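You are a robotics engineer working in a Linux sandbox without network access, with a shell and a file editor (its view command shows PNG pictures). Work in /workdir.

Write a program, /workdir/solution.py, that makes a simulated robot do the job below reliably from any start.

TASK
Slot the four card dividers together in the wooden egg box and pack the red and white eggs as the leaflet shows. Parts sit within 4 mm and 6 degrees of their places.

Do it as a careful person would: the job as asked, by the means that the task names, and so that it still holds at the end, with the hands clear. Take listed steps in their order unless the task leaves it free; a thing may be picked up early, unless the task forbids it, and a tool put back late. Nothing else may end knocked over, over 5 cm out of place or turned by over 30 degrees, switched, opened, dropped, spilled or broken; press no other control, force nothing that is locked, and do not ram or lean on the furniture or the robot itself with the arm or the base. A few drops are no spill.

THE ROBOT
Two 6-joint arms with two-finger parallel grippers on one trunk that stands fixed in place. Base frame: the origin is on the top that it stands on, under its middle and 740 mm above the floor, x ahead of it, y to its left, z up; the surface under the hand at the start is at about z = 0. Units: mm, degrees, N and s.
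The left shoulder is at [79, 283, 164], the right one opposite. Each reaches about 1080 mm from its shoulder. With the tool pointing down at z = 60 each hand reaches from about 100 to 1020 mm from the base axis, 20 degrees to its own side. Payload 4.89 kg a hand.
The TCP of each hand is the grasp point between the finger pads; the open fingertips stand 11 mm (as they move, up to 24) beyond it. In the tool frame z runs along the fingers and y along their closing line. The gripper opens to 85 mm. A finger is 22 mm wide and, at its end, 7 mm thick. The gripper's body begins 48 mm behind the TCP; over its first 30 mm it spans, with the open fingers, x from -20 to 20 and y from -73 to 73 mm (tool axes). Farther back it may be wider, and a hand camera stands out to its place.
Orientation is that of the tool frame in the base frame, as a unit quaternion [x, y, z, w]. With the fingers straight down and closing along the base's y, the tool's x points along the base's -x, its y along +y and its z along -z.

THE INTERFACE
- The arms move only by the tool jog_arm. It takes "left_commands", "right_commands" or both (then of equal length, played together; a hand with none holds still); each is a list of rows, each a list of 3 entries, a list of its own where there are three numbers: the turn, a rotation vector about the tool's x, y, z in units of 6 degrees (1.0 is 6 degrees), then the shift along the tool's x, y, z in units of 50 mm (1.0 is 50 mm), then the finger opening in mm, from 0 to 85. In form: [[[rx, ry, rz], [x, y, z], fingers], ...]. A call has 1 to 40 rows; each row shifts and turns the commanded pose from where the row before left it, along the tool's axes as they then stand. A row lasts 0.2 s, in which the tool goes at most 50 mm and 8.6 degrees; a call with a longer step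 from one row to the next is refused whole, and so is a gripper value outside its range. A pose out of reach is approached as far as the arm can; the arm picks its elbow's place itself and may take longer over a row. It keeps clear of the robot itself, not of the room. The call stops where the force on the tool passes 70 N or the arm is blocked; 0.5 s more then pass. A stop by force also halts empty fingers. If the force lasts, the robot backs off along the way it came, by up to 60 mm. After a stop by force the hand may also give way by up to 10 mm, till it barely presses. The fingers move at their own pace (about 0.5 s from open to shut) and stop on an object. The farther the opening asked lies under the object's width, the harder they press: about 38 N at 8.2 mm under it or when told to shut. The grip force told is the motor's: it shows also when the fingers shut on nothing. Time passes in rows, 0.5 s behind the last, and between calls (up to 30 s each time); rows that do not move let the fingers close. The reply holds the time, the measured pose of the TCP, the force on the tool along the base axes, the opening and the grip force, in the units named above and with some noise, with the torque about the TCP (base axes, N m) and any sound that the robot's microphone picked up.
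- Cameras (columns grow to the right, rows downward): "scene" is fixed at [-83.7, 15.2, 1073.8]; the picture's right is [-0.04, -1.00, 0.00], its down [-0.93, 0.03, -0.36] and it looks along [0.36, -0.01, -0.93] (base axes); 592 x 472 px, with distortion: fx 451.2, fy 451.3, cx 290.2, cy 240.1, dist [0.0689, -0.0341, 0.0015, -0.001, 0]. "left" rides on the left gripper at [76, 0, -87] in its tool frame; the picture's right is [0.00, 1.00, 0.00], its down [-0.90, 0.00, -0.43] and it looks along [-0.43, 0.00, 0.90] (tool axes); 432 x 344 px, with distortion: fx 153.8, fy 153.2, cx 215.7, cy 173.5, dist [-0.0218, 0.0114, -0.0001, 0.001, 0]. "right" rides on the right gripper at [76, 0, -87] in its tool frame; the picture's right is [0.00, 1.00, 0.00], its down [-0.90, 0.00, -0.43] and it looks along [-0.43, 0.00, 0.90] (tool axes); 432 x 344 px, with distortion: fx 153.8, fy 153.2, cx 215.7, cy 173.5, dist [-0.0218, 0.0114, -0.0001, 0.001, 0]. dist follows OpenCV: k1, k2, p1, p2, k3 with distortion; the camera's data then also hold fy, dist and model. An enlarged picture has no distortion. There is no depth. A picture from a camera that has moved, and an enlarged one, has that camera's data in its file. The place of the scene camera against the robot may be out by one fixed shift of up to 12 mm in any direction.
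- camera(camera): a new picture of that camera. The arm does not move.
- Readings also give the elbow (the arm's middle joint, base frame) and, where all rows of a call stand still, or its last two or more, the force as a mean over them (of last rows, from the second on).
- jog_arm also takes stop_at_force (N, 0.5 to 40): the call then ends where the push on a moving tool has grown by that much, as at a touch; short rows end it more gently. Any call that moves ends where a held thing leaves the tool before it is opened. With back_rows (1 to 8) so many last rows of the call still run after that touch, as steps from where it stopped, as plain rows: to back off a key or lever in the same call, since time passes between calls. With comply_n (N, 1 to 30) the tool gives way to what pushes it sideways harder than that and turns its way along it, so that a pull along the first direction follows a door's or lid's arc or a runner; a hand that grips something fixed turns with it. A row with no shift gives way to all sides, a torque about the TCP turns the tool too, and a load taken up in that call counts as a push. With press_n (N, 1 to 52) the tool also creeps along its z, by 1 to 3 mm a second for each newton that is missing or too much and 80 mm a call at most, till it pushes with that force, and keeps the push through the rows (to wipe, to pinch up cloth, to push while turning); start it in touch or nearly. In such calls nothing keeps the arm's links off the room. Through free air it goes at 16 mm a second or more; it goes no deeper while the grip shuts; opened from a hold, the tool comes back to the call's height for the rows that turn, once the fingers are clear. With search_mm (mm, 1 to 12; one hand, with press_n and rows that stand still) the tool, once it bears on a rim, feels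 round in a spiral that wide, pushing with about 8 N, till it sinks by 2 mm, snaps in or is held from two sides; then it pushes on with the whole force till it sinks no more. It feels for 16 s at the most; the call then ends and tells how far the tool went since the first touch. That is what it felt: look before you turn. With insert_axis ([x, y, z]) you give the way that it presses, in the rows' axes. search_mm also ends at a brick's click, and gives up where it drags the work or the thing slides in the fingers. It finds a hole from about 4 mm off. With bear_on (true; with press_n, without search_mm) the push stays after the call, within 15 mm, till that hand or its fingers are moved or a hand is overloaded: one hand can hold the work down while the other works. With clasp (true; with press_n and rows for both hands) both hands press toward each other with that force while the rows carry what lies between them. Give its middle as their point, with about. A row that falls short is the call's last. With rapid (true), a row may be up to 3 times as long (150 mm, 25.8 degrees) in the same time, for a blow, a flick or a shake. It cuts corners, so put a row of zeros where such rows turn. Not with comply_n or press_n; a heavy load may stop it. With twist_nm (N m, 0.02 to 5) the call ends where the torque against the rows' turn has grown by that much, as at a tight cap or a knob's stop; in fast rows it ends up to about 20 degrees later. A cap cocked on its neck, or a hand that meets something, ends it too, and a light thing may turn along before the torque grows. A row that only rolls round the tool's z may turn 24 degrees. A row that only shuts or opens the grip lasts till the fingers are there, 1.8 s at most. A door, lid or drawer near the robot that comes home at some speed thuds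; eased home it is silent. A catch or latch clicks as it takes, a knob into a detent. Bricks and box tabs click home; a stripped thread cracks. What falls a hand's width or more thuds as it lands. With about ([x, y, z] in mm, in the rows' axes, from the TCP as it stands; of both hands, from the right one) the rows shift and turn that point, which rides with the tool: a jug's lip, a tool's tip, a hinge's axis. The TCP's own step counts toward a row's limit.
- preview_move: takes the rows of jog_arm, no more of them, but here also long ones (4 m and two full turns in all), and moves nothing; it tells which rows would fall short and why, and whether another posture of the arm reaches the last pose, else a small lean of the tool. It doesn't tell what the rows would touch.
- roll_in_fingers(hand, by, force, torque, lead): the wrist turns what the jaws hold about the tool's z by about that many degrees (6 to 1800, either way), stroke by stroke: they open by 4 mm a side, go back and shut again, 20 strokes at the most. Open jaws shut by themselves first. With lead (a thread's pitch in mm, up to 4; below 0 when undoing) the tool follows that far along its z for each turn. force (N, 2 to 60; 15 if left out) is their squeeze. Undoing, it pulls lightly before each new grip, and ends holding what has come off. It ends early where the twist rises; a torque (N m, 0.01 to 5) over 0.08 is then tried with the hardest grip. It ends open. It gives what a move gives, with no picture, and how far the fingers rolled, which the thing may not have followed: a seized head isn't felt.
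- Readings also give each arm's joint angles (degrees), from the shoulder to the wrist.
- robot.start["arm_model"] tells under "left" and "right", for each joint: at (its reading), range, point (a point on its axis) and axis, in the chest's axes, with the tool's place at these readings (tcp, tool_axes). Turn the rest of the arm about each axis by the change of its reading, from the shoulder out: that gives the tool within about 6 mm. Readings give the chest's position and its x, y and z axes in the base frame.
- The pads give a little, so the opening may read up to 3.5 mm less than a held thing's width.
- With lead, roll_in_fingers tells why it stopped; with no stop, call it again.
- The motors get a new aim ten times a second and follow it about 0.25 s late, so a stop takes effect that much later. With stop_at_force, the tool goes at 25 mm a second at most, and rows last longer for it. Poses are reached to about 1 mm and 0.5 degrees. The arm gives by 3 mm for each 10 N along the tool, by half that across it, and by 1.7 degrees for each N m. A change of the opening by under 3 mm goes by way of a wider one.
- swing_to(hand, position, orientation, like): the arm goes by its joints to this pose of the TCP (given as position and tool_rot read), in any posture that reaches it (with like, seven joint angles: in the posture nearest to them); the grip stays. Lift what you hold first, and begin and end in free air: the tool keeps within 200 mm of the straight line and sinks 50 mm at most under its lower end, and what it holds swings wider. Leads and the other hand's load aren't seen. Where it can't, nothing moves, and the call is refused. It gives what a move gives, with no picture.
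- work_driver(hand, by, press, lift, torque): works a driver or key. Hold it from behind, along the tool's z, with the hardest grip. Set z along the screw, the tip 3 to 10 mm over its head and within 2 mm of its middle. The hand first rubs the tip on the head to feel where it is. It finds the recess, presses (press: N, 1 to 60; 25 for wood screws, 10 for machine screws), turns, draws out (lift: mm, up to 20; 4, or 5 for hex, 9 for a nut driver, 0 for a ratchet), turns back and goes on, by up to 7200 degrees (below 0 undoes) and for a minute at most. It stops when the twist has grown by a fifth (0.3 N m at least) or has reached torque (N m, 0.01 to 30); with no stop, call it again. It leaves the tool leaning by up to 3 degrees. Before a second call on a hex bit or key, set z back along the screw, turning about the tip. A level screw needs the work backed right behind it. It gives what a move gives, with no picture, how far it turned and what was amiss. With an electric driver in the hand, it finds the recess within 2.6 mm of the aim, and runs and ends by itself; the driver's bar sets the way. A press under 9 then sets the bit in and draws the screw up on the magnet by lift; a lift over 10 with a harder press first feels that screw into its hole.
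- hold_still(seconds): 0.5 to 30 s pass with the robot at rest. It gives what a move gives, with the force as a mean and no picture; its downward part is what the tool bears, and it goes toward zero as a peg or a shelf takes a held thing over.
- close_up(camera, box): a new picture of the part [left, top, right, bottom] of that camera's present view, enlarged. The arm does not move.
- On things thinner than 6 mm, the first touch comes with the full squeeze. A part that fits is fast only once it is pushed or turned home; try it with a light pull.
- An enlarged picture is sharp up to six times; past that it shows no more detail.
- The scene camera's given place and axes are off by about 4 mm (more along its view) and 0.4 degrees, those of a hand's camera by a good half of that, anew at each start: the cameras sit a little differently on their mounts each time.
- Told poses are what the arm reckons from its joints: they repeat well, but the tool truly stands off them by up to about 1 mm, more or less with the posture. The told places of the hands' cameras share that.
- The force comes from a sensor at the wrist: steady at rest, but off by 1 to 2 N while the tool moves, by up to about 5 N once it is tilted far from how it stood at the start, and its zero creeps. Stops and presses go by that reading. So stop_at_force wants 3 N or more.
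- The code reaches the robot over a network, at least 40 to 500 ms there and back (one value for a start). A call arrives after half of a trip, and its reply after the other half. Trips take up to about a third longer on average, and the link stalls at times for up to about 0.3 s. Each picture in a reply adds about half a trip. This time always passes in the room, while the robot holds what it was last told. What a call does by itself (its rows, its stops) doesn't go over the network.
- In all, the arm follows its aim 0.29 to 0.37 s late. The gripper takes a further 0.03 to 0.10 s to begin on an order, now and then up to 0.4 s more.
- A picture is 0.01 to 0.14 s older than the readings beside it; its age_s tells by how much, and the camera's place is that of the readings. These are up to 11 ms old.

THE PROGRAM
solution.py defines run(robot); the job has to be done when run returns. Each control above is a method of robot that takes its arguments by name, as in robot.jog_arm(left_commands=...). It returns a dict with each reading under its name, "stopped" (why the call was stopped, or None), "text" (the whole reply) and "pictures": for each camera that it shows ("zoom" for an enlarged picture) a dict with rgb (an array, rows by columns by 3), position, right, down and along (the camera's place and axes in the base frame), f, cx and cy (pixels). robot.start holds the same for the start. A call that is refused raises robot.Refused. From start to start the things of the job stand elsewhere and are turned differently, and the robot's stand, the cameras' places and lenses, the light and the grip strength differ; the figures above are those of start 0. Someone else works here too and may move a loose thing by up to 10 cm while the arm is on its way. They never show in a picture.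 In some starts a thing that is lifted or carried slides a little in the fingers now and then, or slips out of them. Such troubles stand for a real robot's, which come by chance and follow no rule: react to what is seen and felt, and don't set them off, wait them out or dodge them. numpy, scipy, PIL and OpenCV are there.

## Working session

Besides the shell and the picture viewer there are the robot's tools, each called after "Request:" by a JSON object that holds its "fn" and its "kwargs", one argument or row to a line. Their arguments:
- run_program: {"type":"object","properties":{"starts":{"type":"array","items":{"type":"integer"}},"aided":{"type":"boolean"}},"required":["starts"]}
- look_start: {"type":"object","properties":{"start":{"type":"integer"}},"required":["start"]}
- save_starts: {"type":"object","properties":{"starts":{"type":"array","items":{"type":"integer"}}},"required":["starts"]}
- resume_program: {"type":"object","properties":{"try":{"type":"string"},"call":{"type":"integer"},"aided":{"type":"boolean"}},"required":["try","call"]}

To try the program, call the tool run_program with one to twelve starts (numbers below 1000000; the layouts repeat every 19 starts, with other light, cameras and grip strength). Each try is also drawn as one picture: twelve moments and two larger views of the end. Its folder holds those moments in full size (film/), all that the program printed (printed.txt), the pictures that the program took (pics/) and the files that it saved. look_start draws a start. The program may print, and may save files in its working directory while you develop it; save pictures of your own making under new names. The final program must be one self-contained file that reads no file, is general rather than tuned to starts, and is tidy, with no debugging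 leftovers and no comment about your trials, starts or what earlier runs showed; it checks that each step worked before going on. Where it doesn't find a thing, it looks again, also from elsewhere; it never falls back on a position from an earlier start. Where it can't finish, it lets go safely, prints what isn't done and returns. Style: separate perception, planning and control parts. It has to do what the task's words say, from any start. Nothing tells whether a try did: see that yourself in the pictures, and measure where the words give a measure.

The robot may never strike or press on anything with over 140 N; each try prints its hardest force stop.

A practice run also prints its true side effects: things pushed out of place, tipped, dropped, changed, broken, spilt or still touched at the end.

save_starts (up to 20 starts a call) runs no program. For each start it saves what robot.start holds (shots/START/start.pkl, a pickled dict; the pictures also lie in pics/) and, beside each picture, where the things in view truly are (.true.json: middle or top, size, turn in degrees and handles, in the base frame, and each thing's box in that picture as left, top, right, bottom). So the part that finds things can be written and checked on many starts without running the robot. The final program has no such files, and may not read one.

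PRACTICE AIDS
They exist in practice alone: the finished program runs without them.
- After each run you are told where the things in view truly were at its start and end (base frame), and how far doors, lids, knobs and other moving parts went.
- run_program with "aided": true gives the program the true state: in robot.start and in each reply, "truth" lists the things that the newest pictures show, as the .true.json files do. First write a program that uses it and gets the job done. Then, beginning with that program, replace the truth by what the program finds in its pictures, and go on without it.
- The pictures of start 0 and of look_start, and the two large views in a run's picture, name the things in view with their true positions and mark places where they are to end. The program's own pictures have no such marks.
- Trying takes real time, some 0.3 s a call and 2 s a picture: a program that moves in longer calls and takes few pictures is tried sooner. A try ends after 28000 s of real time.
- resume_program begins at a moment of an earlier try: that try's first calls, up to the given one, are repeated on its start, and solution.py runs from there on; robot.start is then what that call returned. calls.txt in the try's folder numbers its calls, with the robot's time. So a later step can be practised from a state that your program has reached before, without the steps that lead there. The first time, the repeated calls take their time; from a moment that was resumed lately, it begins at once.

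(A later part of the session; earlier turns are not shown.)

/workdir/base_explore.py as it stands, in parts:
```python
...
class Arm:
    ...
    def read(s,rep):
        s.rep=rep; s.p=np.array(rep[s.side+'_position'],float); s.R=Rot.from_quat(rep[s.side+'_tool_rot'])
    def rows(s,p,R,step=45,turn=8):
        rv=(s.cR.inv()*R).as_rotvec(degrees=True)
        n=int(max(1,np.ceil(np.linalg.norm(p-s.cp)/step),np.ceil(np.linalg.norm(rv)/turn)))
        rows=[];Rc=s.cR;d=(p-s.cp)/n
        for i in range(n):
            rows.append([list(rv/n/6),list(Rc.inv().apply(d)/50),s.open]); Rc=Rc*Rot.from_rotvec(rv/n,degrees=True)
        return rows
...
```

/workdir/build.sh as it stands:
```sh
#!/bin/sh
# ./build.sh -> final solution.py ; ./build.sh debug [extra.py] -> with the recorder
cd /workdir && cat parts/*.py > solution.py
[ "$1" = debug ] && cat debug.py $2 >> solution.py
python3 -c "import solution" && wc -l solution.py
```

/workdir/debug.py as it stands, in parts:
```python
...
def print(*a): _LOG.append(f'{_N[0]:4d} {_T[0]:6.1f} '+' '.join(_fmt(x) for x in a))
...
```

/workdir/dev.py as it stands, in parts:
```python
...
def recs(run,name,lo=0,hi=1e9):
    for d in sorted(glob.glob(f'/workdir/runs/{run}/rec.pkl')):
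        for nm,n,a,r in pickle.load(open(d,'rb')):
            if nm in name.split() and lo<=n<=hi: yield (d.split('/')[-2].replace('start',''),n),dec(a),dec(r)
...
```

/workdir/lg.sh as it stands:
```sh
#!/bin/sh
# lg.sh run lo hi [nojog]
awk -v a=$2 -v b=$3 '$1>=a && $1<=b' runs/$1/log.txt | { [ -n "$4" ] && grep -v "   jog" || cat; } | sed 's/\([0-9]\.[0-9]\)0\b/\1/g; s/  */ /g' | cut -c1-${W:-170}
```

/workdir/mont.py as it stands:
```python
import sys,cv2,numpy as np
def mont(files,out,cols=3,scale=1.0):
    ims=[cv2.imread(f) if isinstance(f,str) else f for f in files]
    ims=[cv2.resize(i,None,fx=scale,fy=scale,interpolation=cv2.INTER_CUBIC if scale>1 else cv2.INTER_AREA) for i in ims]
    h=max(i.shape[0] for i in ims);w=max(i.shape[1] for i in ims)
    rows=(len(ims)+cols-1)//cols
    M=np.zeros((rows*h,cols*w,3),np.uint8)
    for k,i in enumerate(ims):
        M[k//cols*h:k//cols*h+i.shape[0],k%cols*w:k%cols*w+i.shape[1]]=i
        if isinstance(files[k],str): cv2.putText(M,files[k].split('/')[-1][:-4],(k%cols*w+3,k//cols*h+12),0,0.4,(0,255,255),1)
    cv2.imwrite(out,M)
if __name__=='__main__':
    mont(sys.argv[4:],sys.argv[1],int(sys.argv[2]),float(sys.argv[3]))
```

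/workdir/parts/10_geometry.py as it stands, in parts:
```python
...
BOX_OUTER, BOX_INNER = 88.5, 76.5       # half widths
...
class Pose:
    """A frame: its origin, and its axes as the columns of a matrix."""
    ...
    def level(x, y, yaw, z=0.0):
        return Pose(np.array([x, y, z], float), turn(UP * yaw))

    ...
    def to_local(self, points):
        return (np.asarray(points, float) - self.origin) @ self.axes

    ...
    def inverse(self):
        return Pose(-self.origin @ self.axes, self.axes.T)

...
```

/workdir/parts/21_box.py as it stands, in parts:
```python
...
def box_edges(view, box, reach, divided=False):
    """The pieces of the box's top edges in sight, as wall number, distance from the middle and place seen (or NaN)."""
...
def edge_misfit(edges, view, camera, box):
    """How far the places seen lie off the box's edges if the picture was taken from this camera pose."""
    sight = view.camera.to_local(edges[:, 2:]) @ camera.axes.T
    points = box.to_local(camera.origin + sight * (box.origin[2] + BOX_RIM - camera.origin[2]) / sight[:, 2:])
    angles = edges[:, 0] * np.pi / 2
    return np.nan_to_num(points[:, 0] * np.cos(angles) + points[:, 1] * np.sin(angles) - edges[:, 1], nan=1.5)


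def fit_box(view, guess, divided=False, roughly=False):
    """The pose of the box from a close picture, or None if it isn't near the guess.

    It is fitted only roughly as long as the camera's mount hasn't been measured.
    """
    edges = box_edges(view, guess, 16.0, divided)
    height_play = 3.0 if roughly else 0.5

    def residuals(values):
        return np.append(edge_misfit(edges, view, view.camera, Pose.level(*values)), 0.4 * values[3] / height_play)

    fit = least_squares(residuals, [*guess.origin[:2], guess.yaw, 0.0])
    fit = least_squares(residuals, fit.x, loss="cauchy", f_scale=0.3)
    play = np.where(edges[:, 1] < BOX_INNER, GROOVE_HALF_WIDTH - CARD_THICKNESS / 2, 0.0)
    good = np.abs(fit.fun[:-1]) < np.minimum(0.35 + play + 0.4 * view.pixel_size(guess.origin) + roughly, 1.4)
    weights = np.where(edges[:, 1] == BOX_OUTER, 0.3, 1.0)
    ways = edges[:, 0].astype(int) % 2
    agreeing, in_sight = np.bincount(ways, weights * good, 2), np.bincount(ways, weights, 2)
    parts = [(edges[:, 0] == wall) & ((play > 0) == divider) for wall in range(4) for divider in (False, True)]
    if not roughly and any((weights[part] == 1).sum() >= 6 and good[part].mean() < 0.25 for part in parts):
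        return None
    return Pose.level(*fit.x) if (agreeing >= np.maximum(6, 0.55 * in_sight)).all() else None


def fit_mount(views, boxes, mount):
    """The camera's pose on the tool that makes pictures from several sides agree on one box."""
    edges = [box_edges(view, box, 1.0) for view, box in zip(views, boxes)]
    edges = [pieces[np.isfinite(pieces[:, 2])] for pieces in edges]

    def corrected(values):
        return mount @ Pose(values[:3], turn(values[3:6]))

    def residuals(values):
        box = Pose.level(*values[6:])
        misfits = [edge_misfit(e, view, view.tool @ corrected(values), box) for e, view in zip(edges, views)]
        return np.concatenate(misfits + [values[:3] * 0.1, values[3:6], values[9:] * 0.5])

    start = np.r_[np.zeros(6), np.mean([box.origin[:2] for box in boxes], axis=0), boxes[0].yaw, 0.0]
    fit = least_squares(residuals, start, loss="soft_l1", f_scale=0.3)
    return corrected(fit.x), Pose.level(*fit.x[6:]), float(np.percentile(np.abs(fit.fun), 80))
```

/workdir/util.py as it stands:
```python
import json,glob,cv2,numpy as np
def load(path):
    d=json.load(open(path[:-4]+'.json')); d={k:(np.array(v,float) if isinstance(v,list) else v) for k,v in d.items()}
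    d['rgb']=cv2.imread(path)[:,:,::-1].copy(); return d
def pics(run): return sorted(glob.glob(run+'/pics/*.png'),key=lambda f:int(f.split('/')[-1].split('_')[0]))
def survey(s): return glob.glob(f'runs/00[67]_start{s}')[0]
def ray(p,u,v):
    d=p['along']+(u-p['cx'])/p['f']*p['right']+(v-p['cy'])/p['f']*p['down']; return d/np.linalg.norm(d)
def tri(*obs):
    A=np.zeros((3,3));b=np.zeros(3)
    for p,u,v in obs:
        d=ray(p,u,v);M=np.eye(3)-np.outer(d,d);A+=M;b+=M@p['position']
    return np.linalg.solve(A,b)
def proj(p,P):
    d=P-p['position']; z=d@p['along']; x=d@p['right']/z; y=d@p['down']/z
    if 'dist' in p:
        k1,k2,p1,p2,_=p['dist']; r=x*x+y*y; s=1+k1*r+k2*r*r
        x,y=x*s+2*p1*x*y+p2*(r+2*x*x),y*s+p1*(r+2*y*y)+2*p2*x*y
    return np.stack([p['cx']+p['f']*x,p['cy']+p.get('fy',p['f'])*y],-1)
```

```bash
cd /workdir && cat > t1.py <<'E'
from dev import *
import dev
src=open('parts/21_box.py').read(); s=src[src.index('def fit_mount'):].replace('fit_mount','fit_mount2').replace('''    return corrected(fit.x), P''','''    fit = least_squares(residuals, fit.x, loss="cauchy", f_scale=0.3)
    return corrected(fit.x), P''')
exec(s,dev.__dict__)
def at(m,m2,z):
    p=np.array([0,0,z]); d=m2.axes@m.to_local(p); q=m2.origin+d*(z-m2.origin[2])/d[2]; return (q-p)[:2]
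for run in ['013_start6','014_start33','018_start40','021_start74']:
    R=[(k,a,r) for k,a,r in recs(run,'fit_box fit_mount',0,70)]
    views=[];boxes=[];n=0
    for k,a,r in R:
        if isinstance(a[0],View):
            if len(a)==4 and a[3]==3.0:
                b=fit_box(a[0],a[1],roughly=True); n+=1
                if b is not None: views.append(a[0]);boxes.append(b)
                if n==5:
                    m,b,mis=fit_mount(views,boxes,views[0].tool.inverse()@views[0].camera); m2,b2,mis2=dev.fit_mount2(views,boxes,views[0].tool.inverse()@views[0].camera)
                    if run=='013_start6' and k[1]<30:
                        v=views[3]; e=box_edges(v,boxes[3],1.0); f=edge_misfit(e,v,v.tool@m2,b2)
                        for w in range(4): print('  ',w,f[(e[:,0]==w)&(e[:,1]==BOX_INNER)],f[(e[:,0]==w)&(e[:,1]==BOX_OUTER)])
                    views=[];boxes=[];n=0
        else:
            print(run,len(a[0]),'new-old',at(r[0],m,15),at(r[0],m,80),'cauchy-old',at(r[0],m2,15),at(r[0],m2,80),round(mis,2),round(mis2,2))
E
python3 t1.py
```

```text
   0 [ 0.1  0.1  0.  -0.  -0.1 -0.1  0.1] [-0.3 -0.2 -0.4 -0.4 -0.5 -0.6 -0.3]
   1 [ 1.5  1.5  1.5  1.5  1.5  1.5  1.5  1.5  1.5 -0.1] [-0.3 -0.3 -0.6 -0.7 -0.6 -0.5 -0.3 -0.1 -0.2 -0.2 -0.2 -0. ]
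   2 [0.3 0.2 0.2 0.2 0.2 0.2 0.1 0.1] [ 0.1  0.1  0.1  0.  -0.  -0.  -0.1 -0.1]
   3 [0.8 0.8 0.8 0.8 0.8 0.7 0.8 0.8 0.7 0.7 0.7 0.7] [0.8 0.8 0.8 0.8 0.8 0.9 0.9 0.8 0.9 0.8 0.8 0.7]
013_start6 4 new-old [-0.4 -0.1] [-0.3 -0.1] cauchy-old [-0.2  0.1] [-0.   0.1] 0.42 0.38
013_start6 4 new-old [-0.1  0.2] [-0.   0.1] cauchy-old [-0.   0.1] [-0.   0.1] 0.35 0.36
014_start33 4 new-old [0.3 0.2] [0.1 0.1] cauchy-old [0.5 0.3] [0.3 0.2] 0.42 0.39
014_start33 4 new-old [-0.1  0. ] [-0.1  0. ] cauchy-old [-0.1 -0. ] [-0. -0.] 0.4 0.35
018_start40 5 new-old [ 0. -0.] [ 0. -0.] cauchy-old [0.1 0.1] [0. 0.] 0.42 0.41
018_start40 4 new-old [ 0.1 -0.3] [ 0.1 -0.2] cauchy-old [ 0.2 -0.3] [ 0.2 -0.2] 0.4 0.39
021_start74 4 new-old [0.2 0.3] [0.1 0.2] cauchy-old [0.4 0.4] [0.2 0.3] 0.42 0.4
021_start74 5 new-old [ 0. -0.] [0. 0.] cauchy-old [-0. -0.] [ 0. -0.] 0.41 0.39
```

```bash
cd /workdir && ./build.sh debug
```

```text
2663 solution.py
```

Request:
{"fn": "run_program", "kwargs": {
  "starts": [73,74,77,78,79,80,81,82,83,84,85,86]
}}

```text
start 73: the program ran to its end; ended at 504 s after 356 calls; force stops 0; side effects: none; picture: runs/022_start73/film.png
truly, at the start (base frame, mm): wooden egg box middle [281.0, 27.0, 21.0], turned -90.0 degrees; card divider middle [229.0, 275.0, 22.0], turned -90.0 degrees; card divider middle [271.0, 275.0, 22.0], turned -90.0 degrees; card divider middle [313.0, 275.0, 22.0], turned -90.0 degrees; red salted egg middle [401.0, -194.0, 29.0], turned 66.0 degrees; red salted egg middle [401.0, -300.0, 29.0], turned 114.0 degrees; red salted egg middle [226.0, -388.0, 29.0], turned -124.0 degrees; red salted egg middle [418.0, -1.0, 29.0], turned 67.0 degrees; white boiled egg middle [330.0, -134.0, 33.0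], turned -92.0 degrees; white boiled egg middle [332.0, -275.0, 33.0], turned 90.0 degrees; egg leaflet middle [566.0, 64.0, 133.0], turned -88.0 degrees; pulp egg tray middle [262.0, -205.0, 8.0], turned -90.0 degrees; yellow t-shirt middle [293.0, -487.0, 32.0], its own corners (two of the hem, then the upper outer ends) [[297.0, -566.0, 1.0], [289.0, -494.0, 1.0], [391.0, -438.0, 1.0], [216.0, -542.0, 1.0]], the middle of its top edge [315.0, -403.0, 5.0], 21% lying open
truly, at the end (base frame, mm): wooden egg box middle [281.0, 27.0, 21.0], turned -90.0 degrees; card divider middle [255.0, 28.0, 28.0], turned -90.0 degrees; card divider middle [281.0, 1.0, 28.0], turned -180.0 degrees; card divider middle [307.0, 27.0, 28.0], turned -90.0 degrees; card divider middle [281.0, 54.0, 28.0], turned -180.0 degrees; red salted egg middle [281.0, 26.0, 43.0], turned 121.0 degrees; red salted egg middle [228.0, -23.0, 43.0], turned 120.0 degrees; red salted egg middle [331.0, -23.0, 43.0], turned -55.0 degrees; red salted egg middle [332.0, 80.0, 43.0], turned 43.0 degrees; red salted egg middle [229.0, 78.0, 43.0], turned 152.0 degrees; white boiled egg middle [331.0, 26.0, 43.0], turned -116.0 degrees; white boiled egg middle [279.0, -23.0, 43.0], turned -153.0 degrees; white boiled egg middle [281.0, 78.0, 43.0], turned -81.0 degrees; white boiled egg middle [228.0, 25.0, 43.0], turned 130.0 degrees; yellow t-shirt middle [293.0, -487.0, 32.0], its own corners (two of the hem, then the upper outer ends) [[297.0, -566.0, 1.0], [289.0, -494.0, 1.0], [391.0, -438.0, 1.0], [216.0, -542.0, 1.0]], the middle of its top edge [315.0, -403.0, 5.0], 21% lying open
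 356  503.7 The dividers are slotted and the eggs packed. cpu 41 wall 786

start 74: the program ran to its end; ended at 857 s after 491 calls; force stops 0; side effects: none; picture: runs/022_start74/film.png
truly, at the start (base frame, mm): 
truly, at the end (base frame, mm): wooden egg box middle [249.0, 7.0, 21.0], turned -1.0 degrees; card divider middle [249.0, -19.0, 28.0], turned 179.0 degrees; card divider middle [224.0, 8.0, 28.0], turned -91.0 degrees; card divider middle [250.0, 33.0, 28.0], turned 179.0 degrees; card divider middle [275.0, 7.0, 28.0], turned -91.0 degrees; red salted egg middle [198.0, -44.0, 43.0], turned 110.0 degrees; red salted egg middle [250.0, 6.0, 43.0], turned 54.0 degrees; red salted egg middle [302.0, 57.0, 43.0], turned -94.0 degrees; red salted egg middle [200.0, 59.0, 43.0], turned 3.0 degrees; red salted egg middle [300.0, -45.0, 43.0], turned 16.0 degrees; white boiled egg middle [198.0, 8.0, 43.0], turned 60.0 degrees; white boiled egg middle [302.0, 6.0, 43.0], turned 95.0 degrees; white boiled egg middle [246.0, -43.0, 43.0], turned -91.0 degrees; white boiled egg middle [249.0, 57.0, 43.0], turned -173.0 degrees; yellow t-shirt middle [343.0, -537.0, 32.0], its own corners (two of the hem, then the upper outer ends) [[347.0, -616.0, 1.0], [339.0, -544.0, 1.0], [441.0, -488.0, 1.0], [266.0, -592.0, 1.0]], the middle of its top edge [365.0, -453.0, 5.0], 21% lying open
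 144  214.8 Looking again: the left hand has lost what it held.
 284  451.5 !! (stopped in row 8 (right hand): the held thing left the tool; the commanded pose is now the measured one)
 285  452.8 Looking again: the right hand has lost what it held.
 385  667.0 !! (stopped in row 4 (right hand): the held thing left the tool; the commanded pose is now the measured one)
 386  668.4 Looking again: the right hand has lost what it held.
 491  857.0 The dividers are slotted and the eggs packed. cpu 125 wall 1091

start 77: the program ran to its end; ended at 836 s after 502 calls; force stops 0; side effects: none; picture: runs/022_start77/film.png
truly, at the start (base frame, mm): wooden egg box middle [252.0, 40.0, 21.0], turned -90.0 degrees; card divider middle [187.0, 287.0, 22.0], turned -75.0 degrees; card divider middle [227.0, 297.0, 22.0], turned -75.0 degrees; card divider middle [268.0, 308.0, 22.0], turned -75.0 degrees; card divider middle [309.0, 319.0, 22.0], turned -75.0 degrees; red salted egg middle [422.0, 24.0, 29.0], turned -2.0 degrees; red salted egg middle [106.0, -142.0, 29.0], turned -134.0 degrees; red salted egg middle [413.0, -132.0, 29.0], turned -127.0 degrees; red salted egg middle [449.0, -243.0, 29.0], turned 93.0 degrees; white boiled egg middle [103.0, -214.0, 29.0], turned 8.0 degrees; white boiled egg middle [118.0, 11.0, 29.0], turned -31.0 degrees; white boiled egg middle [431.0, -204.0, 21.0], turned -89.0 degrees; white boiled egg middle [338.0, -84.0, 29.0], turned -93.0 degrees; egg leaflet middle [567.0, 67.0, 133.0], turned -89.0 degrees; pulp egg tray middle [262.0, -205.0, 8.0], turned -90.0 degrees; yellow t-shirt middle [293.0, -487.0, 32.0], its own corners (two of the hem, then the upper outer ends) [[297.0, -566.0, 1.0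], [289.0, -494.0, 1.0], [391.0, -438.0, 1.0], [216.0, -542.0, 1.0]], the middle of its top edge [315.0, -403.0, 5.0], 21% lying open
truly, at the end (base frame, mm): wooden egg box middle [252.0, 40.0, 21.0], turned -90.0 degrees; card divider middle [226.0, 40.0, 28.0], turned -90.0 degrees; card divider middle [252.0, 14.0, 28.0], turned 180.0 degrees; card divider middle [278.0, 40.0, 28.0], turned -90.0 degrees; card divider middle [253.0, 66.0, 28.0], turned -180.0 degrees; red salted egg middle [201.0, 91.0, 43.0], turned 65.0 degrees; red salted egg middle [303.0, -12.0, 43.0], turned 1.0 degrees; red salted egg middle [201.0, -12.0, 43.0], turned 100.0 degrees; red salted egg middle [304.0, 92.0, 43.0], turned -150.0 degrees; red salted egg middle [252.0, 40.0, 43.0], turned 115.0 degrees; white boiled egg middle [201.0, 39.0, 43.0], turned 63.0 degrees; white boiled egg middle [302.0, 37.0, 43.0], turned -16.0 degrees; white boiled egg middle [251.0, -14.0, 43.0], turned -54.0 degrees; white boiled egg middle [251.0, 89.0, 43.0], turned 7.0 degrees; yellow t-shirt middle [293.0, -487.0, 32.0], its own corners (two of the hem, then the upper outer ends) [[297.0, -566.0, 1.0], [289.0, -494.0, 1.0], [391.0, -438.0, 1.0], [216.0, -542.0, 1.0]], the middle of its top edge [315.0, -403.0, 5.0], 21% lying open
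 249  362.1 Looking again: an egg isn't where it was.
 502  835.9 The dividers are slotted and the eggs packed. cpu 78 wall 1119

start 78: the program ran to its end; ended at 578 s after 379 calls; force stops 0; side effects: none; picture: runs/022_start78/film.png
truly, at the start (base frame, mm): 
truly, at the end (base frame, mm): wooden egg box middle [326.0, 95.0, 21.0], turned -113.0 degrees; card divider middle [302.0, 104.0, 28.0], turned -113.0 degrees; card divider middle [316.0, 70.0, 28.0], turned 157.0 degrees; card divider middle [350.0, 84.0, 28.0], turned -113.0 degrees; card divider middle [336.0, 118.0, 28.0], turned 157.0 degrees; red salted egg middle [259.0, 67.0, 43.0], turned 123.0 degrees; red salted egg middle [300.0, 161.0, 43.0], turned -132.0 degrees; red salted egg middle [354.0, 27.0, 43.0], turned -91.0 degrees; red salted egg middle [326.0, 95.0, 43.0], turned 107.0 degrees; red salted egg middle [391.0, 121.0, 43.0], turned 138.0 degrees; white boiled egg middle [347.0, 140.0, 43.0], turned 41.0 degrees; white boiled egg middle [305.0, 46.0, 43.0], turned -9.0 degrees; white boiled egg middle [278.0, 115.0, 43.0], turned -157.0 degrees; white boiled egg middle [374.0, 74.0, 43.0], turned -130.0 degrees; yellow t-shirt middle [343.0, -437.0, 32.0], its own corners (two of the hem, then the upper outer ends) [[347.0, -516.0, 1.0], [339.0, -444.0, 1.0], [441.0, -388.0, 1.0], [266.0, -492.0, 1.0]], the middle of its top edge [365.0, -353.0, 5.0], 21% lying open; egg leaflet middle [620.0, 127.0, 133.0], turned -88.0 degrees
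 379  578.1 The dividers are slotted and the eggs packed. cpu 47 wall 705

start 79: the program ran to its end; ended at 707 s after 381 calls; force stops 0; side effects: none; picture: runs/022_start79/film.png
truly, at the start (base frame, mm): 
truly, at the end (base frame, mm): wooden egg box middle [339.0, 12.0, 21.0], turned -3.0 degrees; card divider middle [337.0, -14.0, 28.0], turned 176.0 degrees; card divider middle [313.0, 13.0, 28.0], turned -94.0 degrees; card divider middle [341.0, 37.0, 28.0], turned 176.0 degrees; card divider middle [365.0, 10.0, 28.0], turned -94.0 degrees; red salted egg middle [387.0, -43.0, 43.0], turned 87.0 degrees; red salted egg middle [291.0, 66.0, 43.0], turned 44.0 degrees; red salted egg middle [283.0, -37.0, 43.0], turned -157.0 degrees; red salted egg middle [392.0, 59.0, 43.0], turned 29.0 degrees; red salted egg middle [341.0, 11.0, 43.0], turned -89.0 degrees; white boiled egg middle [390.0, 9.0, 43.0], turned 80.0 degrees; white boiled egg middle [286.0, 14.0, 43.0], turned 84.0 degrees; white boiled egg middle [342.0, 63.0, 43.0], turned 53.0 degrees; white boiled egg middle [335.0, -40.0, 43.0], turned 171.0 degrees; yellow t-shirt middle [343.0, -537.0, 32.0], its own corners (two of the hem, then the upper outer ends) [[348.0, -616.0, 1.0], [339.0, -544.0, 1.0], [441.0, -487.0, 1.0], [266.0, -592.0, 1.0]], the middle of its top edge [365.0, -453.0, 5.0], 21% lying open
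 381  707.2 The dividers are slotted and the eggs packed. cpu 47 wall 836

start 80: the program ran to its end; ended at 693 s after 398 calls; force stops 0; side effects: none; picture: runs/022_start80/film.png
truly, at the start (base frame, mm): wooden egg box middle [355.0, 93.0, 21.0], turned -111.0 degrees; card divider middle [233.0, 338.0, 22.0], turned -91.0 degrees; card divider middle [275.0, 337.0, 22.0], turned -91.0 degrees; card divider middle [317.0, 336.0, 22.0], turned -91.0 degrees; card divider middle [359.0, 336.0, 22.0], turned -91.0 degrees; red salted egg middle [143.0, 127.0, 29.0], turned 68.0 degrees; red salted egg middle [119.0, 38.0, 29.0], turned -118.0 degrees; red salted egg middle [136.0, -289.0, 29.0], turned 112.0 degrees; red salted egg middle [113.0, -94.0, 29.0], turned -116.0 degrees; red salted egg middle [451.0, -107.0, 29.0], turned -134.0 degrees; white boiled egg middle [144.0, -176.0, 29.0], turned 138.0 degrees; white boiled egg middle [280.0, -290.0, 29.0], turned -52.0 degrees; white boiled egg middle [344.0, -111.0, 33.0], turned -111.0 degrees; white boiled egg middle [460.0, -259.0, 29.0], turned -17.0 degrees; egg leaflet middle [612.0, 18.0, 133.0], turned -86.0 degrees; pulp egg tray middle [312.0, -155.0, 8.0], turned -90.0 degrees
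truly, at the end (base frame, mm): wooden egg box middle [355.0, 93.0, 21.0], turned -111.0 degrees; card divider middle [331.0, 103.0, 28.0], turned -111.0 degrees; card divider middle [346.0, 69.0, 28.0], turned 159.0 degrees; card divider middle [380.0, 83.0, 28.0], turned -111.0 degrees; card divider middle [366.0, 117.0, 28.0], turned 159.0 degrees; red salted egg middle [420.0, 122.0, 43.0], turned -22.0 degrees; red salted egg middle [384.0, 27.0, 43.0], turned -175.0 degrees; red salted egg middle [289.0, 64.0, 43.0], turned 53.0 degrees; red salted egg middle [354.0, 96.0, 43.0], turned -169.0 degrees; red salted egg middle [327.0, 160.0, 43.0], turned -69.0 degrees; white boiled egg middle [401.0, 73.0, 43.0], turned 173.0 degrees; white boiled egg middle [334.0, 44.0, 43.0], turned -39.0 degrees; white boiled egg middle [307.0, 112.0, 43.0], turned -130.0 degrees; white boiled egg middle [373.0, 140.0, 43.0], turned 86.0 degrees; yellow t-shirt middle [343.0, -437.0, 32.0], its own corners (two of the hem, then the upper outer ends) [[347.0, -516.0, 1.0], [339.0, -444.0, 1.0], [441.0, -388.0, 1.0], [266.0, -492.0, 1.0]], the middle of its top edge [365.0, -353.0, 5.0], 21% lying open
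 261  446.3 !! (heard: thud, stopped in row 10 (right hand): the held thing left the tool; the commanded pose is now the measured one)
 262  448.0 Looking again: the right hand has lost what it held.
 398  692.6 The dividers are slotted and the eggs packed. cpu 119 wall 914

start 81: the program ran to its end; ended at 687 s after 409 calls; force stops 0; side effects: none; picture: runs/022_start81/film.png
truly, at the start (base frame, mm): 
truly, at the end (base frame, mm): wooden egg box middle [392.0, -88.0, 21.0], turned 177.0 degrees; card divider middle [391.0, -114.0, 28.0], turned 177.0 degrees; card divider middle [419.0, -90.0, 28.0], turned -93.0 degrees; card divider middle [394.0, -62.0, 28.0], turned 177.0 degrees; card divider middle [367.0, -87.0, 28.0], turned -93.0 degrees; red salted egg middle [345.0, -34.0, 43.0], turned -59.0 degrees; red salted egg middle [441.0, -143.0, 43.0], turned 64.0 degrees; red salted egg middle [448.0, -41.0, 43.0], turned -21.0 degrees; red salted egg middle [395.0, -87.0, 43.0], turned 89.0 degrees; red salted egg middle [339.0, -138.0, 43.0], turned 148.0 degrees; white boiled egg middle [445.0, -91.0, 43.0], turned 132.0 degrees; white boiled egg middle [395.0, -36.0, 43.0], turned -13.0 degrees; white boiled egg middle [386.0, -138.0, 43.0], turned 133.0 degrees; white boiled egg middle [341.0, -84.0, 43.0], turned -149.0 degrees; yellow t-shirt middle [343.0, -637.0, 32.0], its own corners (two of the hem, then the upper outer ends) [[348.0, -716.0, 1.0], [339.0, -644.0, 1.0], [441.0, -587.0, 1.0], [266.0, -692.0, 1.0]], the middle of its top edge [365.0, -553.0, 5.0], 21% lying open
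 409  686.5 The dividers are slotted and the eggs packed. cpu 53 wall 826

start 82: the program ran to its end; ended at 677 s after 448 calls; force stops 0; side effects: none; picture: runs/022_start82/film.png
truly, at the start (base frame, mm): wooden egg box middle [333.0, 68.0, 21.0], turned 172.0 degrees; card divider middle [189.0, 275.0, 22.0], turned -90.0 degrees; card divider middle [231.0, 275.0, 22.0], turned -90.0 degrees; card divider middle [273.0, 275.0, 22.0], turned -90.0 degrees; card divider middle [315.0, 275.0, 22.0], turned -90.0 degrees; red salted egg middle [59.0, -200.0, 20.0], turned -162.0 degrees; red salted egg middle [218.0, -389.0, 21.0], turned 128.0 degrees; red salted egg middle [72.0, -127.0, 29.0], turned -114.0 degrees; red salted egg middle [102.0, -23.0, 29.0], turned 16.0 degrees; red salted egg middle [302.0, -73.0, 29.0], turned -103.0 degrees; white boiled egg middle [308.0, -356.0, 29.0], turned 170.0 degrees; white boiled egg middle [115.0, -246.0, 20.0], turned -5.0 degrees; white boiled egg middle [435.0, -225.0, 29.0], turned -17.0 degrees; white boiled egg middle [417.0, -106.0, 29.0], turned -41.0 degrees; egg leaflet middle [569.0, 36.0, 133.0], turned -90.0 degrees; pulp egg tray middle [262.0, -205.0, 8.0], turned -90.0 degrees
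truly, at the end (base frame, mm): wooden egg box middle [333.0, 68.0, 21.0], turned 172.0 degrees; card divider middle [330.0, 42.0, 28.0], turned 172.0 degrees; card divider middle [359.0, 65.0, 28.0], turned -98.0 degrees; card divider middle [337.0, 93.0, 28.0], turned 172.0 degrees; card divider middle [308.0, 71.0, 28.0], turned -98.0 degrees; red salted egg middle [275.0, 25.0, 43.0], turned -108.0 degrees; red salted egg middle [290.0, 126.0, 43.0], turned 137.0 degrees; red salted egg middle [391.0, 112.0, 43.0], turned -85.0 degrees; red salted egg middle [334.0, 67.0, 43.0], turned -29.0 degrees; red salted egg middle [377.0, 10.0, 43.0], turned 112.0 degrees; white boiled egg middle [383.0, 60.0, 43.0], turned 145.0 degrees; white boiled egg middle [327.0, 17.0, 43.0], turned -78.0 degrees; white boiled egg middle [283.0, 76.0, 43.0], turned 56.0 degrees; white boiled egg middle [340.0, 119.0, 43.0], turned 13.0 degrees; yellow t-shirt middle [292.0, -487.0, 31.0], its own corners (two of the hem, then the upper outer ends) [[297.0, -566.0, 1.0], [289.0, -494.0, 1.0], [391.0, -438.0, 1.0], [216.0, -542.0, 1.0]], the middle of its top edge [315.0, -403.0, 5.0], 21% lying open
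 448  677.5 The dividers are slotted and the eggs packed. cpu 60 wall 880

start 83: the program ran to its end; ended at 570 s after 397 calls; force stops 0; side effects: none; picture: runs/022_start83/film.png
truly, at the start (base frame, mm): 
truly, at the end (base frame, mm): wooden egg box middle [285.0, 113.0, 21.0], turned -87.0 degrees; card divider middle [259.0, 112.0, 28.0], turned -87.0 degrees; card divider middle [286.0, 87.0, 28.0], turned -177.0 degrees; card divider middle [311.0, 114.0, 28.0], turned -87.0 degrees; card divider middle [284.0, 139.0, 28.0], turned -177.0 degrees; red salted egg middle [231.0, 162.0, 43.0], turned -27.0 degrees; red salted egg middle [236.0, 58.0, 43.0], turned -17.0 degrees; red salted egg middle [284.0, 112.0, 43.0], turned -137.0 degrees; red salted egg middle [339.0, 64.0, 43.0], turned 30.0 degrees; red salted egg middle [332.0, 166.0, 43.0], turned -132.0 degrees; white boiled egg middle [337.0, 115.0, 43.0], turned 23.0 degrees; white boiled egg middle [282.0, 165.0, 43.0], turned 93.0 degrees; white boiled egg middle [233.0, 110.0, 43.0], turned 85.0 degrees; white boiled egg middle [287.0, 61.0, 43.0], turned -149.0 degrees; yellow t-shirt middle [343.0, -439.0, 31.0], its own corners (two of the hem, then the upper outer ends) [[347.0, -516.0, 1.0], [339.0, -444.0, 1.0], [441.0, -388.0, 1.0], [266.0, -492.0, 1.0]], the middle of its top edge [365.0, -353.0, 5.0], 20% lying open; divider block middle [299.0, 338.0, 8.0], turned -85.0 degrees
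 397  569.9 The dividers are slotted and the eggs packed. cpu 52 wall 752

start 84: the program ran to its end; ended at 762 s after 492 calls; force stops 0; side effects: none; picture: runs/022_start84/film.png
truly, at the start (base frame, mm): 
truly, at the end (base frame, mm): wooden egg box middle [286.0, 122.0, 21.0], turned 174.0 degrees; card divider middle [284.0, 96.0, 28.0], turned 174.0 degrees; card divider middle [312.0, 119.0, 28.0], turned -96.0 degrees; card divider middle [290.0, 148.0, 28.0], turned 174.0 degrees; card divider middle [261.0, 125.0, 28.0], turned -96.0 degrees; red salted egg middle [287.0, 122.0, 43.0], turned -8.0 degrees; red salted egg middle [242.0, 178.0, 43.0], turned -50.0 degrees; red salted egg middle [228.0, 76.0, 43.0], turned 125.0 degrees; red salted egg middle [343.0, 168.0, 43.0], turned -26.0 degrees; red salted egg middle [330.0, 66.0, 43.0], turned 82.0 degrees; white boiled egg middle [336.0, 115.0, 43.0], turned -57.0 degrees; white boiled egg middle [233.0, 126.0, 43.0], turned 4.0 degrees; white boiled egg middle [289.0, 172.0, 43.0], turned -132.0 degrees; white boiled egg middle [281.0, 71.0, 43.0], turned -39.0 degrees; yellow t-shirt middle [343.0, -437.0, 32.0], its own corners (two of the hem, then the upper outer ends) [[347.0, -516.0, 1.0], [339.0, -444.0, 1.0], [441.0, -388.0, 1.0], [266.0, -492.0, 1.0]], the middle of its top edge [365.0, -353.0, 5.0], 21% lying open
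 254  374.9 !! (stopped in row 16 (right hand): the held thing left the tool; the commanded pose is now the measured one)
 255  376.0 Looking again: the right hand has lost what it held.
 492  762.2 The dividers are slotted and the eggs packed. cpu 70 wall 974

start 85: the program ran to its end; ended at 635 s after 408 calls; force stops 0; side effects: none; picture: runs/022_start85/film.png
truly, at the start (base frame, mm): 
truly, at the end (base frame, mm): wooden egg box middle [285.0, 80.0, 21.0], turned -92.0 degrees; card divider middle [259.0, 81.0, 28.0], turned -92.0 degrees; card divider middle [284.0, 54.0, 28.0], turned 178.0 degrees; card divider middle [311.0, 80.0, 28.0], turned -92.0 degrees; card divider middle [286.0, 106.0, 28.0], turned 178.0 degrees; red salted egg middle [335.0, 27.0, 43.0], turned -54.0 degrees; red salted egg middle [236.0, 133.0, 43.0], turned 169.0 degrees; red salted egg middle [285.0, 80.0, 43.0], turned -129.0 degrees; red salted egg middle [339.0, 130.0, 43.0], turned -29.0 degrees; red salted egg middle [232.0, 30.0, 43.0], turned -158.0 degrees; white boiled egg middle [337.0, 77.0, 43.0], turned 36.0 degrees; white boiled egg middle [286.0, 130.0, 43.0], turned -180.0 degrees; white boiled egg middle [233.0, 81.0, 43.0], turned 44.0 degrees; white boiled egg middle [284.0, 28.0, 43.0], turned -87.0 degrees; yellow t-shirt middle [343.0, -437.0, 32.0], its own corners (two of the hem, then the upper outer ends) [[347.0, -516.0, 1.0], [339.0, -444.0, 1.0], [441.0, -388.0, 1.0], [266.0, -492.0, 1.0]], the middle of its top edge [365.0, -353.0, 5.0], 21% lying open; egg leaflet middle [610.0, 162.0, 133.0], turned -88.0 degrees
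 408  635.3 The dividers are slotted and the eggs packed. cpu 57 wall 775

start 86: the program ran to its end; ended at 610 s after 420 calls; force stops 0; side effects: none; picture: runs/022_start86/film.png
truly, at the start (base frame, mm): 
truly, at the end (base frame, mm): wooden egg box middle [209.0, -5.0, 21.0], turned 58.0 degrees; card divider middle [187.0, 8.0, 28.0], turned -122.0 degrees; card divider middle [223.0, 17.0, 28.0], turned -32.0 degrees; card divider middle [231.0, -19.0, 28.0], turned -122.0 degrees; card divider middle [196.0, -27.0, 28.0], turned 148.0 degrees; red salted egg middle [209.0, -5.0, 43.0], turned -177.0 degrees; red salted egg middle [280.0, 12.0, 43.0], turned 103.0 degrees; red salted egg middle [225.0, -76.0, 43.0], turned -145.0 degrees; red salted egg middle [193.0, 66.0, 43.0], turned 176.0 degrees; red salted egg middle [138.0, -20.0, 43.0], turned -131.0 degrees; white boiled egg middle [182.0, -49.0, 43.0], turned -83.0 degrees; white boiled egg middle [164.0, 22.0, 43.0], turned 99.0 degrees; white boiled egg middle [233.0, 38.0, 43.0], turned 111.0 degrees; white boiled egg middle [253.0, -32.0, 43.0], turned -81.0 degrees; yellow t-shirt middle [293.0, -537.0, 32.0], its own corners (two of the hem, then the upper outer ends) [[298.0, -616.0, 1.0], [289.0, -544.0, 1.0], [391.0, -487.0, 1.0], [216.0, -592.0, 1.0]], the middle of its top edge [315.0, -453.0, 5.0], 21% lying open
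 208  285.6 !! (stopped in row 9 (right hand): the held thing left the tool; the commanded pose is now the measured one)
 209  286.7 Looking again: the right hand has lost what it held.
 420  609.9 The dividers are slotted and the eggs packed. cpu 55 wall 766
```

```bash
cd /workdir; ls runs/022_start81 runs/022_start81/film; ls runs/022_start81/pics | tail -4; W=150 ./lg.sh 022_start81 392 409 n; grep -n "def cell_centre" -A4 parts/10_geometry.py; grep -n "CELL\|GROOVE" parts/10_geometry.py
```

```text
runs/022_start81:
calls.txt
film
film.png
log.txt
pics
printed.txt
rec.pkl
solution.py

runs/022_start81/film:
00_0s.png
01_29s.png
02_68s.png
03_92s.png
04_120s.png
05_152s.png
06_218s.png
07_273s.png
08_340s.png
09_424s.png
10_591s.png
11_687s.png
454_zoom.json
454_zoom.png
455_zoom.json
455_zoom.png
 395 672.9 measure_egg W[ 389.1 -140.7 38.6] t3 b72 14.07 => W[ 387. -138.7 41.9] t0
 398 676.3 fit_box => <[392.2 -88.4 -0.8] y-3.3>
 399 676.3 measure_egg R[448. -40.4 42.2] t0 13.24 => R[448.6 -40.5 42.7] t0
 400 676.3 measure_egg R[344.4 -34.8 42.2] t0 13.24 => R[344.6 -34.4 41.9] t0
 401 676.3 measure_egg R[ 440.8 -142.9 42.2] t0 13.24 => R[ 441. -143.4 43.4] t0
 402 676.3 measure_egg R[393.3 -88.4 42. ] t0 13.24 => R[394.9 -87.3 42.4] t0
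 403 676.3 measure_egg R[ 338.5 -138.2 42. ] t0 13.24 => R[ 339.1 -139.3 40.7] t0
 404 676.3 measure_egg W[394.6 -36. 42.2] t0 13.24 => W[395.1 -36. 42.4] t0
 405 676.3 measure_egg W[340.8 -85. 42.2] t0 13.24 => W[341. -85. 43.7] t0
 406 676.3 measure_egg W[445.1 -91.2 42.2] t0 13.24 => W[445.9 -91.4 42.9] t0
 407 676.3 measure_egg W[ 387. -138.9 41.1] t0 13.24 => W[ 387. -139.1 41. ] t0
 407 676.3 # clear_away
 409 686.5 The dividers are slotted and the eggs packed.
229:def cell_centre(box, cell):
230-    """Where the middle of an egg lies that stands in this cell."""
231-    return box.to_world([CELL_PITCH * cell[0], CELL_PITCH * cell[1], BOX_FLOOR + EGG_HALF_LENGTH])
232-
233-
25:GROOVE_OFFSET, GROOVE_HALF_WIDTH = 26.0, 2.0
26:CELL_PITCH = 52.0
222:GROOVES = [Pose.level(0, 0, yaw, BOX_RIM) @ Pose.level(0, side * GROOVE_OFFSET, 0)
224:CELLS = list(itertools.product((-1, 0, 1), repeat=2))
231:    return box.to_world([CELL_PITCH * cell[0], CELL_PITCH * cell[1], BOX_FLOOR + EGG_HALF_LENGTH])
```

View /workdir/runs/022_start81/film.png

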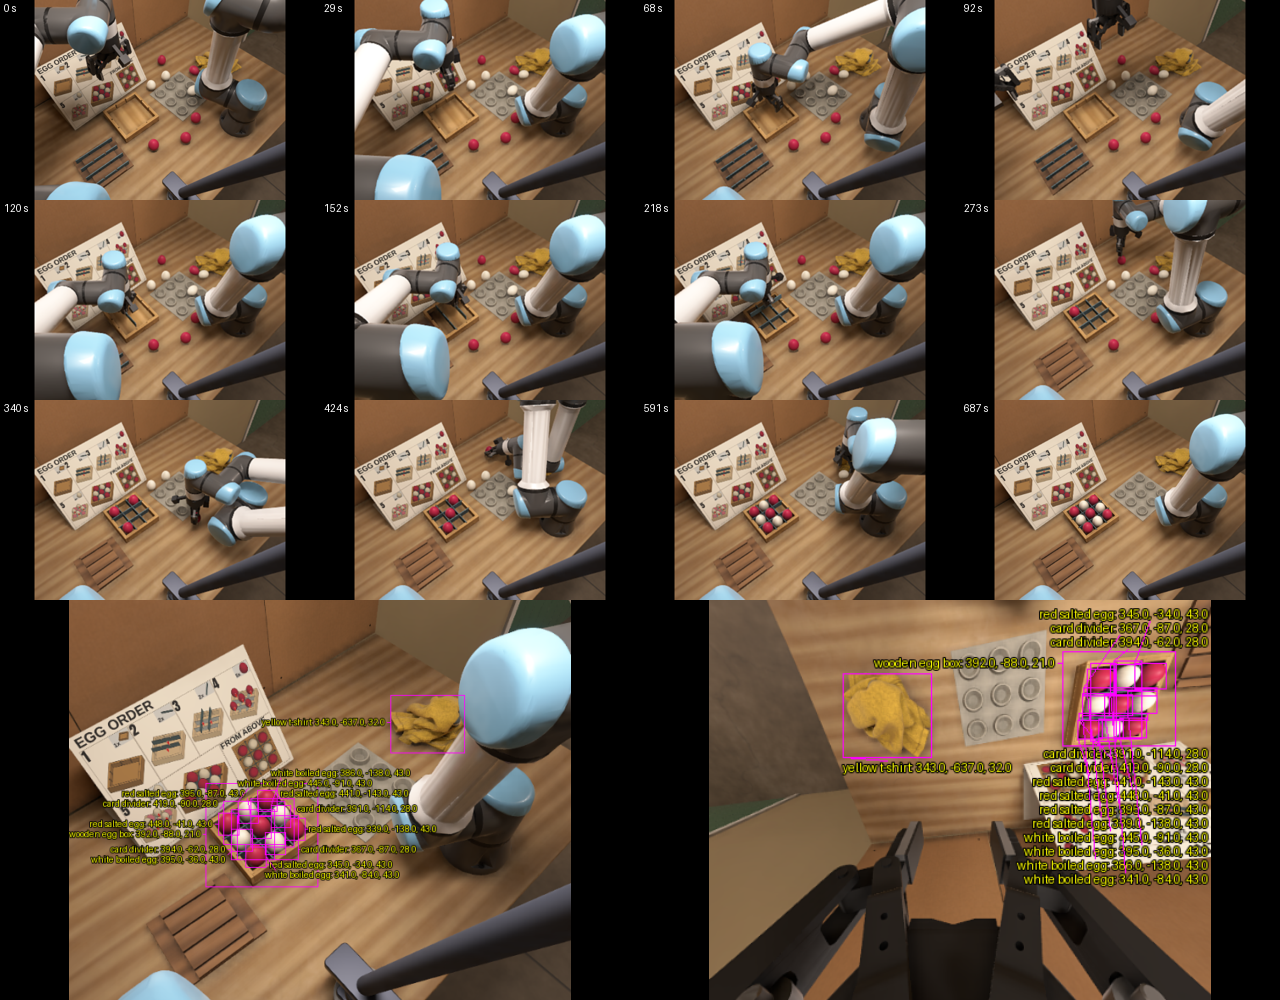

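```bash
cd /workdir && cat > t3.py <<'E'
from dev import *
import re,sys
def num(s): return np.array([float(x) for x in re.findall(r'-?\d+\.?\d*',s)])
for run in sys.argv[1:]:
    fin=[];plc=[];rows=[]
    for f in sorted(glob.glob(f'runs/{run}*/log.txt')):
        L=open(f).read().split('\n'); box=None
        last=max(i for i,l in enumerate(L) if 'fit_box => <' in l)
        held=None
        for i,l in enumerate(L):
            if 'fit_box => <' in l:
                v=num(l.split('=>')[1]); box=Pose.level(v[0],v[1],v[3],v[2])
            if 'held_egg' in l: held=i
            if 'measure_egg' in l and 'None' not in l and box is not None:
                g=num(l.split('measure_egg')[1].split('=>')[0]); e=num(l.split('=>')[1]); loc=box.to_local(e[:3])
                if np.abs(loc[:2]).max()<70:
                    off=loc[:2]-np.round(loc[:2]/52)*52
                    if i>last: fin.append(np.hypot(*off))
                    elif held is not None:
                        plc.append(np.hypot(*off)); gl=box.to_local(g[:3]); go=gl[:2]-np.round(gl[:2]/52)*52
                        j=[x for x in L[held:i] if ' 3.50 ' in x][-1]
                        rows.append((np.hypot(*off),f[5:-8],l[:4],off,go,round(gl[2]-43,1),'t%d'%g[3],j.split('jog')[1][:2],j.split('F')[1].split('M')[0],j[-4:]))
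                held=None
    print(run,'placed',np.percentile(plc,[50,90,97,100]),'final',np.percentile(fin,[50,90,97,100]),'z',np.percentile([r[5] for r in rows],[0,10,50,90,100]))
    for r in sorted(rows,key=lambda r:-r[0])[:8]: print('  ',round(r[0],1),*r[1:])
E
python3 t3.py 019 021 022; W=150 ./lg.sh 022_start81 380 395
```

```text
019 placed [1.  2.3 2.8 3.8] final [1.1 2.1 2.8 3. ] z [-5.8 -5.1 -0.1  1.4  3.7]
   3.8 019_start63  397 [ 3.1 -2.1] [0.7 0.2] -5.7 t4  r  (0.30, 0.20, -0.40)  .90 
   3.5 019_start52  323 [2.3 2.6] [0.2 0.1] -5.2 t4  r  (0.30, 0.40, 0.50)  .80 
   2.9 019_start61  266 [1.9 2.2] [-0.5 -0. ] -5.2 t4  r  (-0.30, 0.60, -0.60)  .20 
   2.8 019_start48  480 [2.4 1.6] [-0. -0.] -5.5 t4  r  (0.60, -0.20, 0.60)  .20 
   2.8 019_start47  311 [ 1.7 -2.2] [0.2 0.2] -5.8 t4  r  (0.00, -0.20, 0.10)  .70 
   2.8 019_start50  311 [-2.4 -1.3] [-0.8  0.3] -5.1 t2  r  (-0.30, -0.40, -0.80)  .80 
   2.7 019_start50  413 [ 1.8 -2. ] [-0.8 -0.1] -5.3 t4  r  (-0.20, -0.20, -0.70)  .60 
   2.5 019_start52  220 [ 2.2 -1.1] [0.1 0.5] -5.3 t3  r  (0.10, 0.50, 0.50)  .80 
021 placed [1.3 3.1 3.9 4.6] final [1.2 2.1 2.4 2.7] z [-5.9 -5.   0.   1.5  4.2]
   4.6 021_start77  582 [-3.1 -3.4] [-0.4 -0.3] 0.2 t2  r  (-0.30, 0.00, -0.50)  STOP
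   4.5 021_start77  560 [3.3 3. ] [ 0.2 -0.2] -5.9 t3  r  (1.00, -0.10, -0.50)  .90 
   4.4 021_start77  638 [-2.7 -3.4] [ 0.  -0.5] -5.5 t3  r  (0.50, -0.10, -0.40)  .20 
   3.9 021_start48  523 [ 2.4 -3. ] [-0.   0.2] -5.9 t4  r  (0.60, 0.00, 0.90)  .00 
   3.9 021_start75  405 [ 2.9 -2.5] [0.1 0.6] -5.4 t4  r  (0.40, 0.10, -0.30)  .60 
   3.8 021_start68  399 [2.4 2.9] [-0.5  0.4] -4.8 t2  r  (0.10, 0.50, 1.30)  STOP
   3.6 021_start48  369 [ 2.4 -2.7] [-0.   0.1] -4.6 t4  r  (0.80, 0.30, -0.10)  .00 
   3.5 021_start77  419 [1.5 3.2] [-0.   0.5] -5.7 t4  r  (0.70, -0.40, -0.60)  .00 
022 placed [1.3 3.3 4.1 4.5] final [1.1 2.5 2.8 3. ] z [-5.7 -5.3  0.2  1.6  2.6]
   4.5 022_start84  281 [ 3.4 -2.9] [ 0.4 -0.2] -5.6 t4  r  (0.70, -0.40, 0.50)  .30 
   4.2 022_start85  360 [-3.3 -2.7] [-0.4  0.2] -5.2 t4  r  (-0.60, -0.20, -0.50)  .20 
   4.2 022_start86  386 [ 2.8 -3.2] [-0.2  0.8] -5.2 t3  r  (0.70, 0.20, -0.80)  .00 
   4.2 022_start80  320 [-3.3 -2.6] [-0.2  0.4] -5.4 t3  r  (-1.10, -0.30, -0.50)  .60 
   4.1 022_start77  471 [-2.6 -3.2] [-0.  -0.3] -5.0 t3  r  (0.60, -0.30, -0.60)  .70 
   4.0 022_start82  280 [ 3.  -2.7] [0.8 0.3] -5.4 t5  r  (0.40, -0.50, -0.20)  .10 
   4.0 022_start83  189 [ 3.1 -2.5] [ 0.1 -0.6] -5.6 t5  r  (-0.70, 0.00, -0.20)  .90 
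   3.9 022_start78  213 [-2.8  2.7] [ 0.1 -0.4] -5.3 t3  r  (-0.10, 0.40, -0.50)  .00 
 380 647.5 jog r 10 (515.9, -513.7, 104.7) F (0.0, -0.1, 0.1) M (0.01, 0.05, -0.02) 62.8 0.0 
 381 647.5 measure_egg W[ 516.6 -514.1 28.8] t0 0.0 => W[ 516.3 -513.3 28.5] t0
 382 649.7 jog r 2 (516.1, -513.9, 93.5) F (0.5, -0.5, 0.7) M (0.06, 0.12, -0.02) 62.8 0.1 
 383 652.8 jog r 11 6.0 (516.2, -513.8, 48.6) F (0.3, -1.3, -0.2) M (0.18, 0.06, -0.01) 62.8 0.2 
 384 654.1 jog r 1 (516.3, -513.8, 48.7) F (0.1, -0.4, -0.2) M (0.08, 0.08, 0.0) 40.0 30.4 
 385 655.2 jog r 1 (516.3, -513.8, 48.7) F (-0.2, -0.6, -0.1) M (0.09, 0.02, 0.0) 40.0 30.3 
 386 657.1 jog r 5 (516.1, -513.6, 63.4) F (-0.3, -0.8, -0.8) M (0.1, -0.02, -0.01) 40.0 30.0 
 386 657.1 # set_egg_down right
 388 662.0 jog r 18 (388.2, -140.6, 127.6) F (0.4, -1.0, -0.4) M (0.13, 0.07, -0.01) 40.0 30.0 
 389 662.0 fit_box => <[392.2 -88.1 0.1] y-3.3>
 390 662.0 held_egg W[ 0.4 0.3 20.2] t180 b-96 => W[-3.5 0.4 29.4] t177 b57
 391 664.2 jog r 2 (386.7, -138.1, 127.3) F (0.6, -0.4, 0.4) M (0.06, 0.1, -0.01) 40.0 30.2 
 392 669.4 jog r 21 3.5 (386.6, -138.2, 68.0) F (0.2, -0.4, -0.1) M (0.05, 0.06, -0.01) 40.0 30.1 
 393 670.6 jog r 1 (386.6, -138.2, 68.1) F (-0.2, -0.6, 0.4) M (0.06, -0.01, -0.01) 50.0 0.0 
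 394 672.9 jog r 7 (386.6, -138.3, 122.9) F (0.7, -0.1, 0.0) M (-0.01, 0.12, -0.03) 50.0 0.0 
 395 672.9 measure_egg W[ 389.1 -140.7 38.6] t3 b72 14.07 => W[ 387. -138.7 41.9] t0
```

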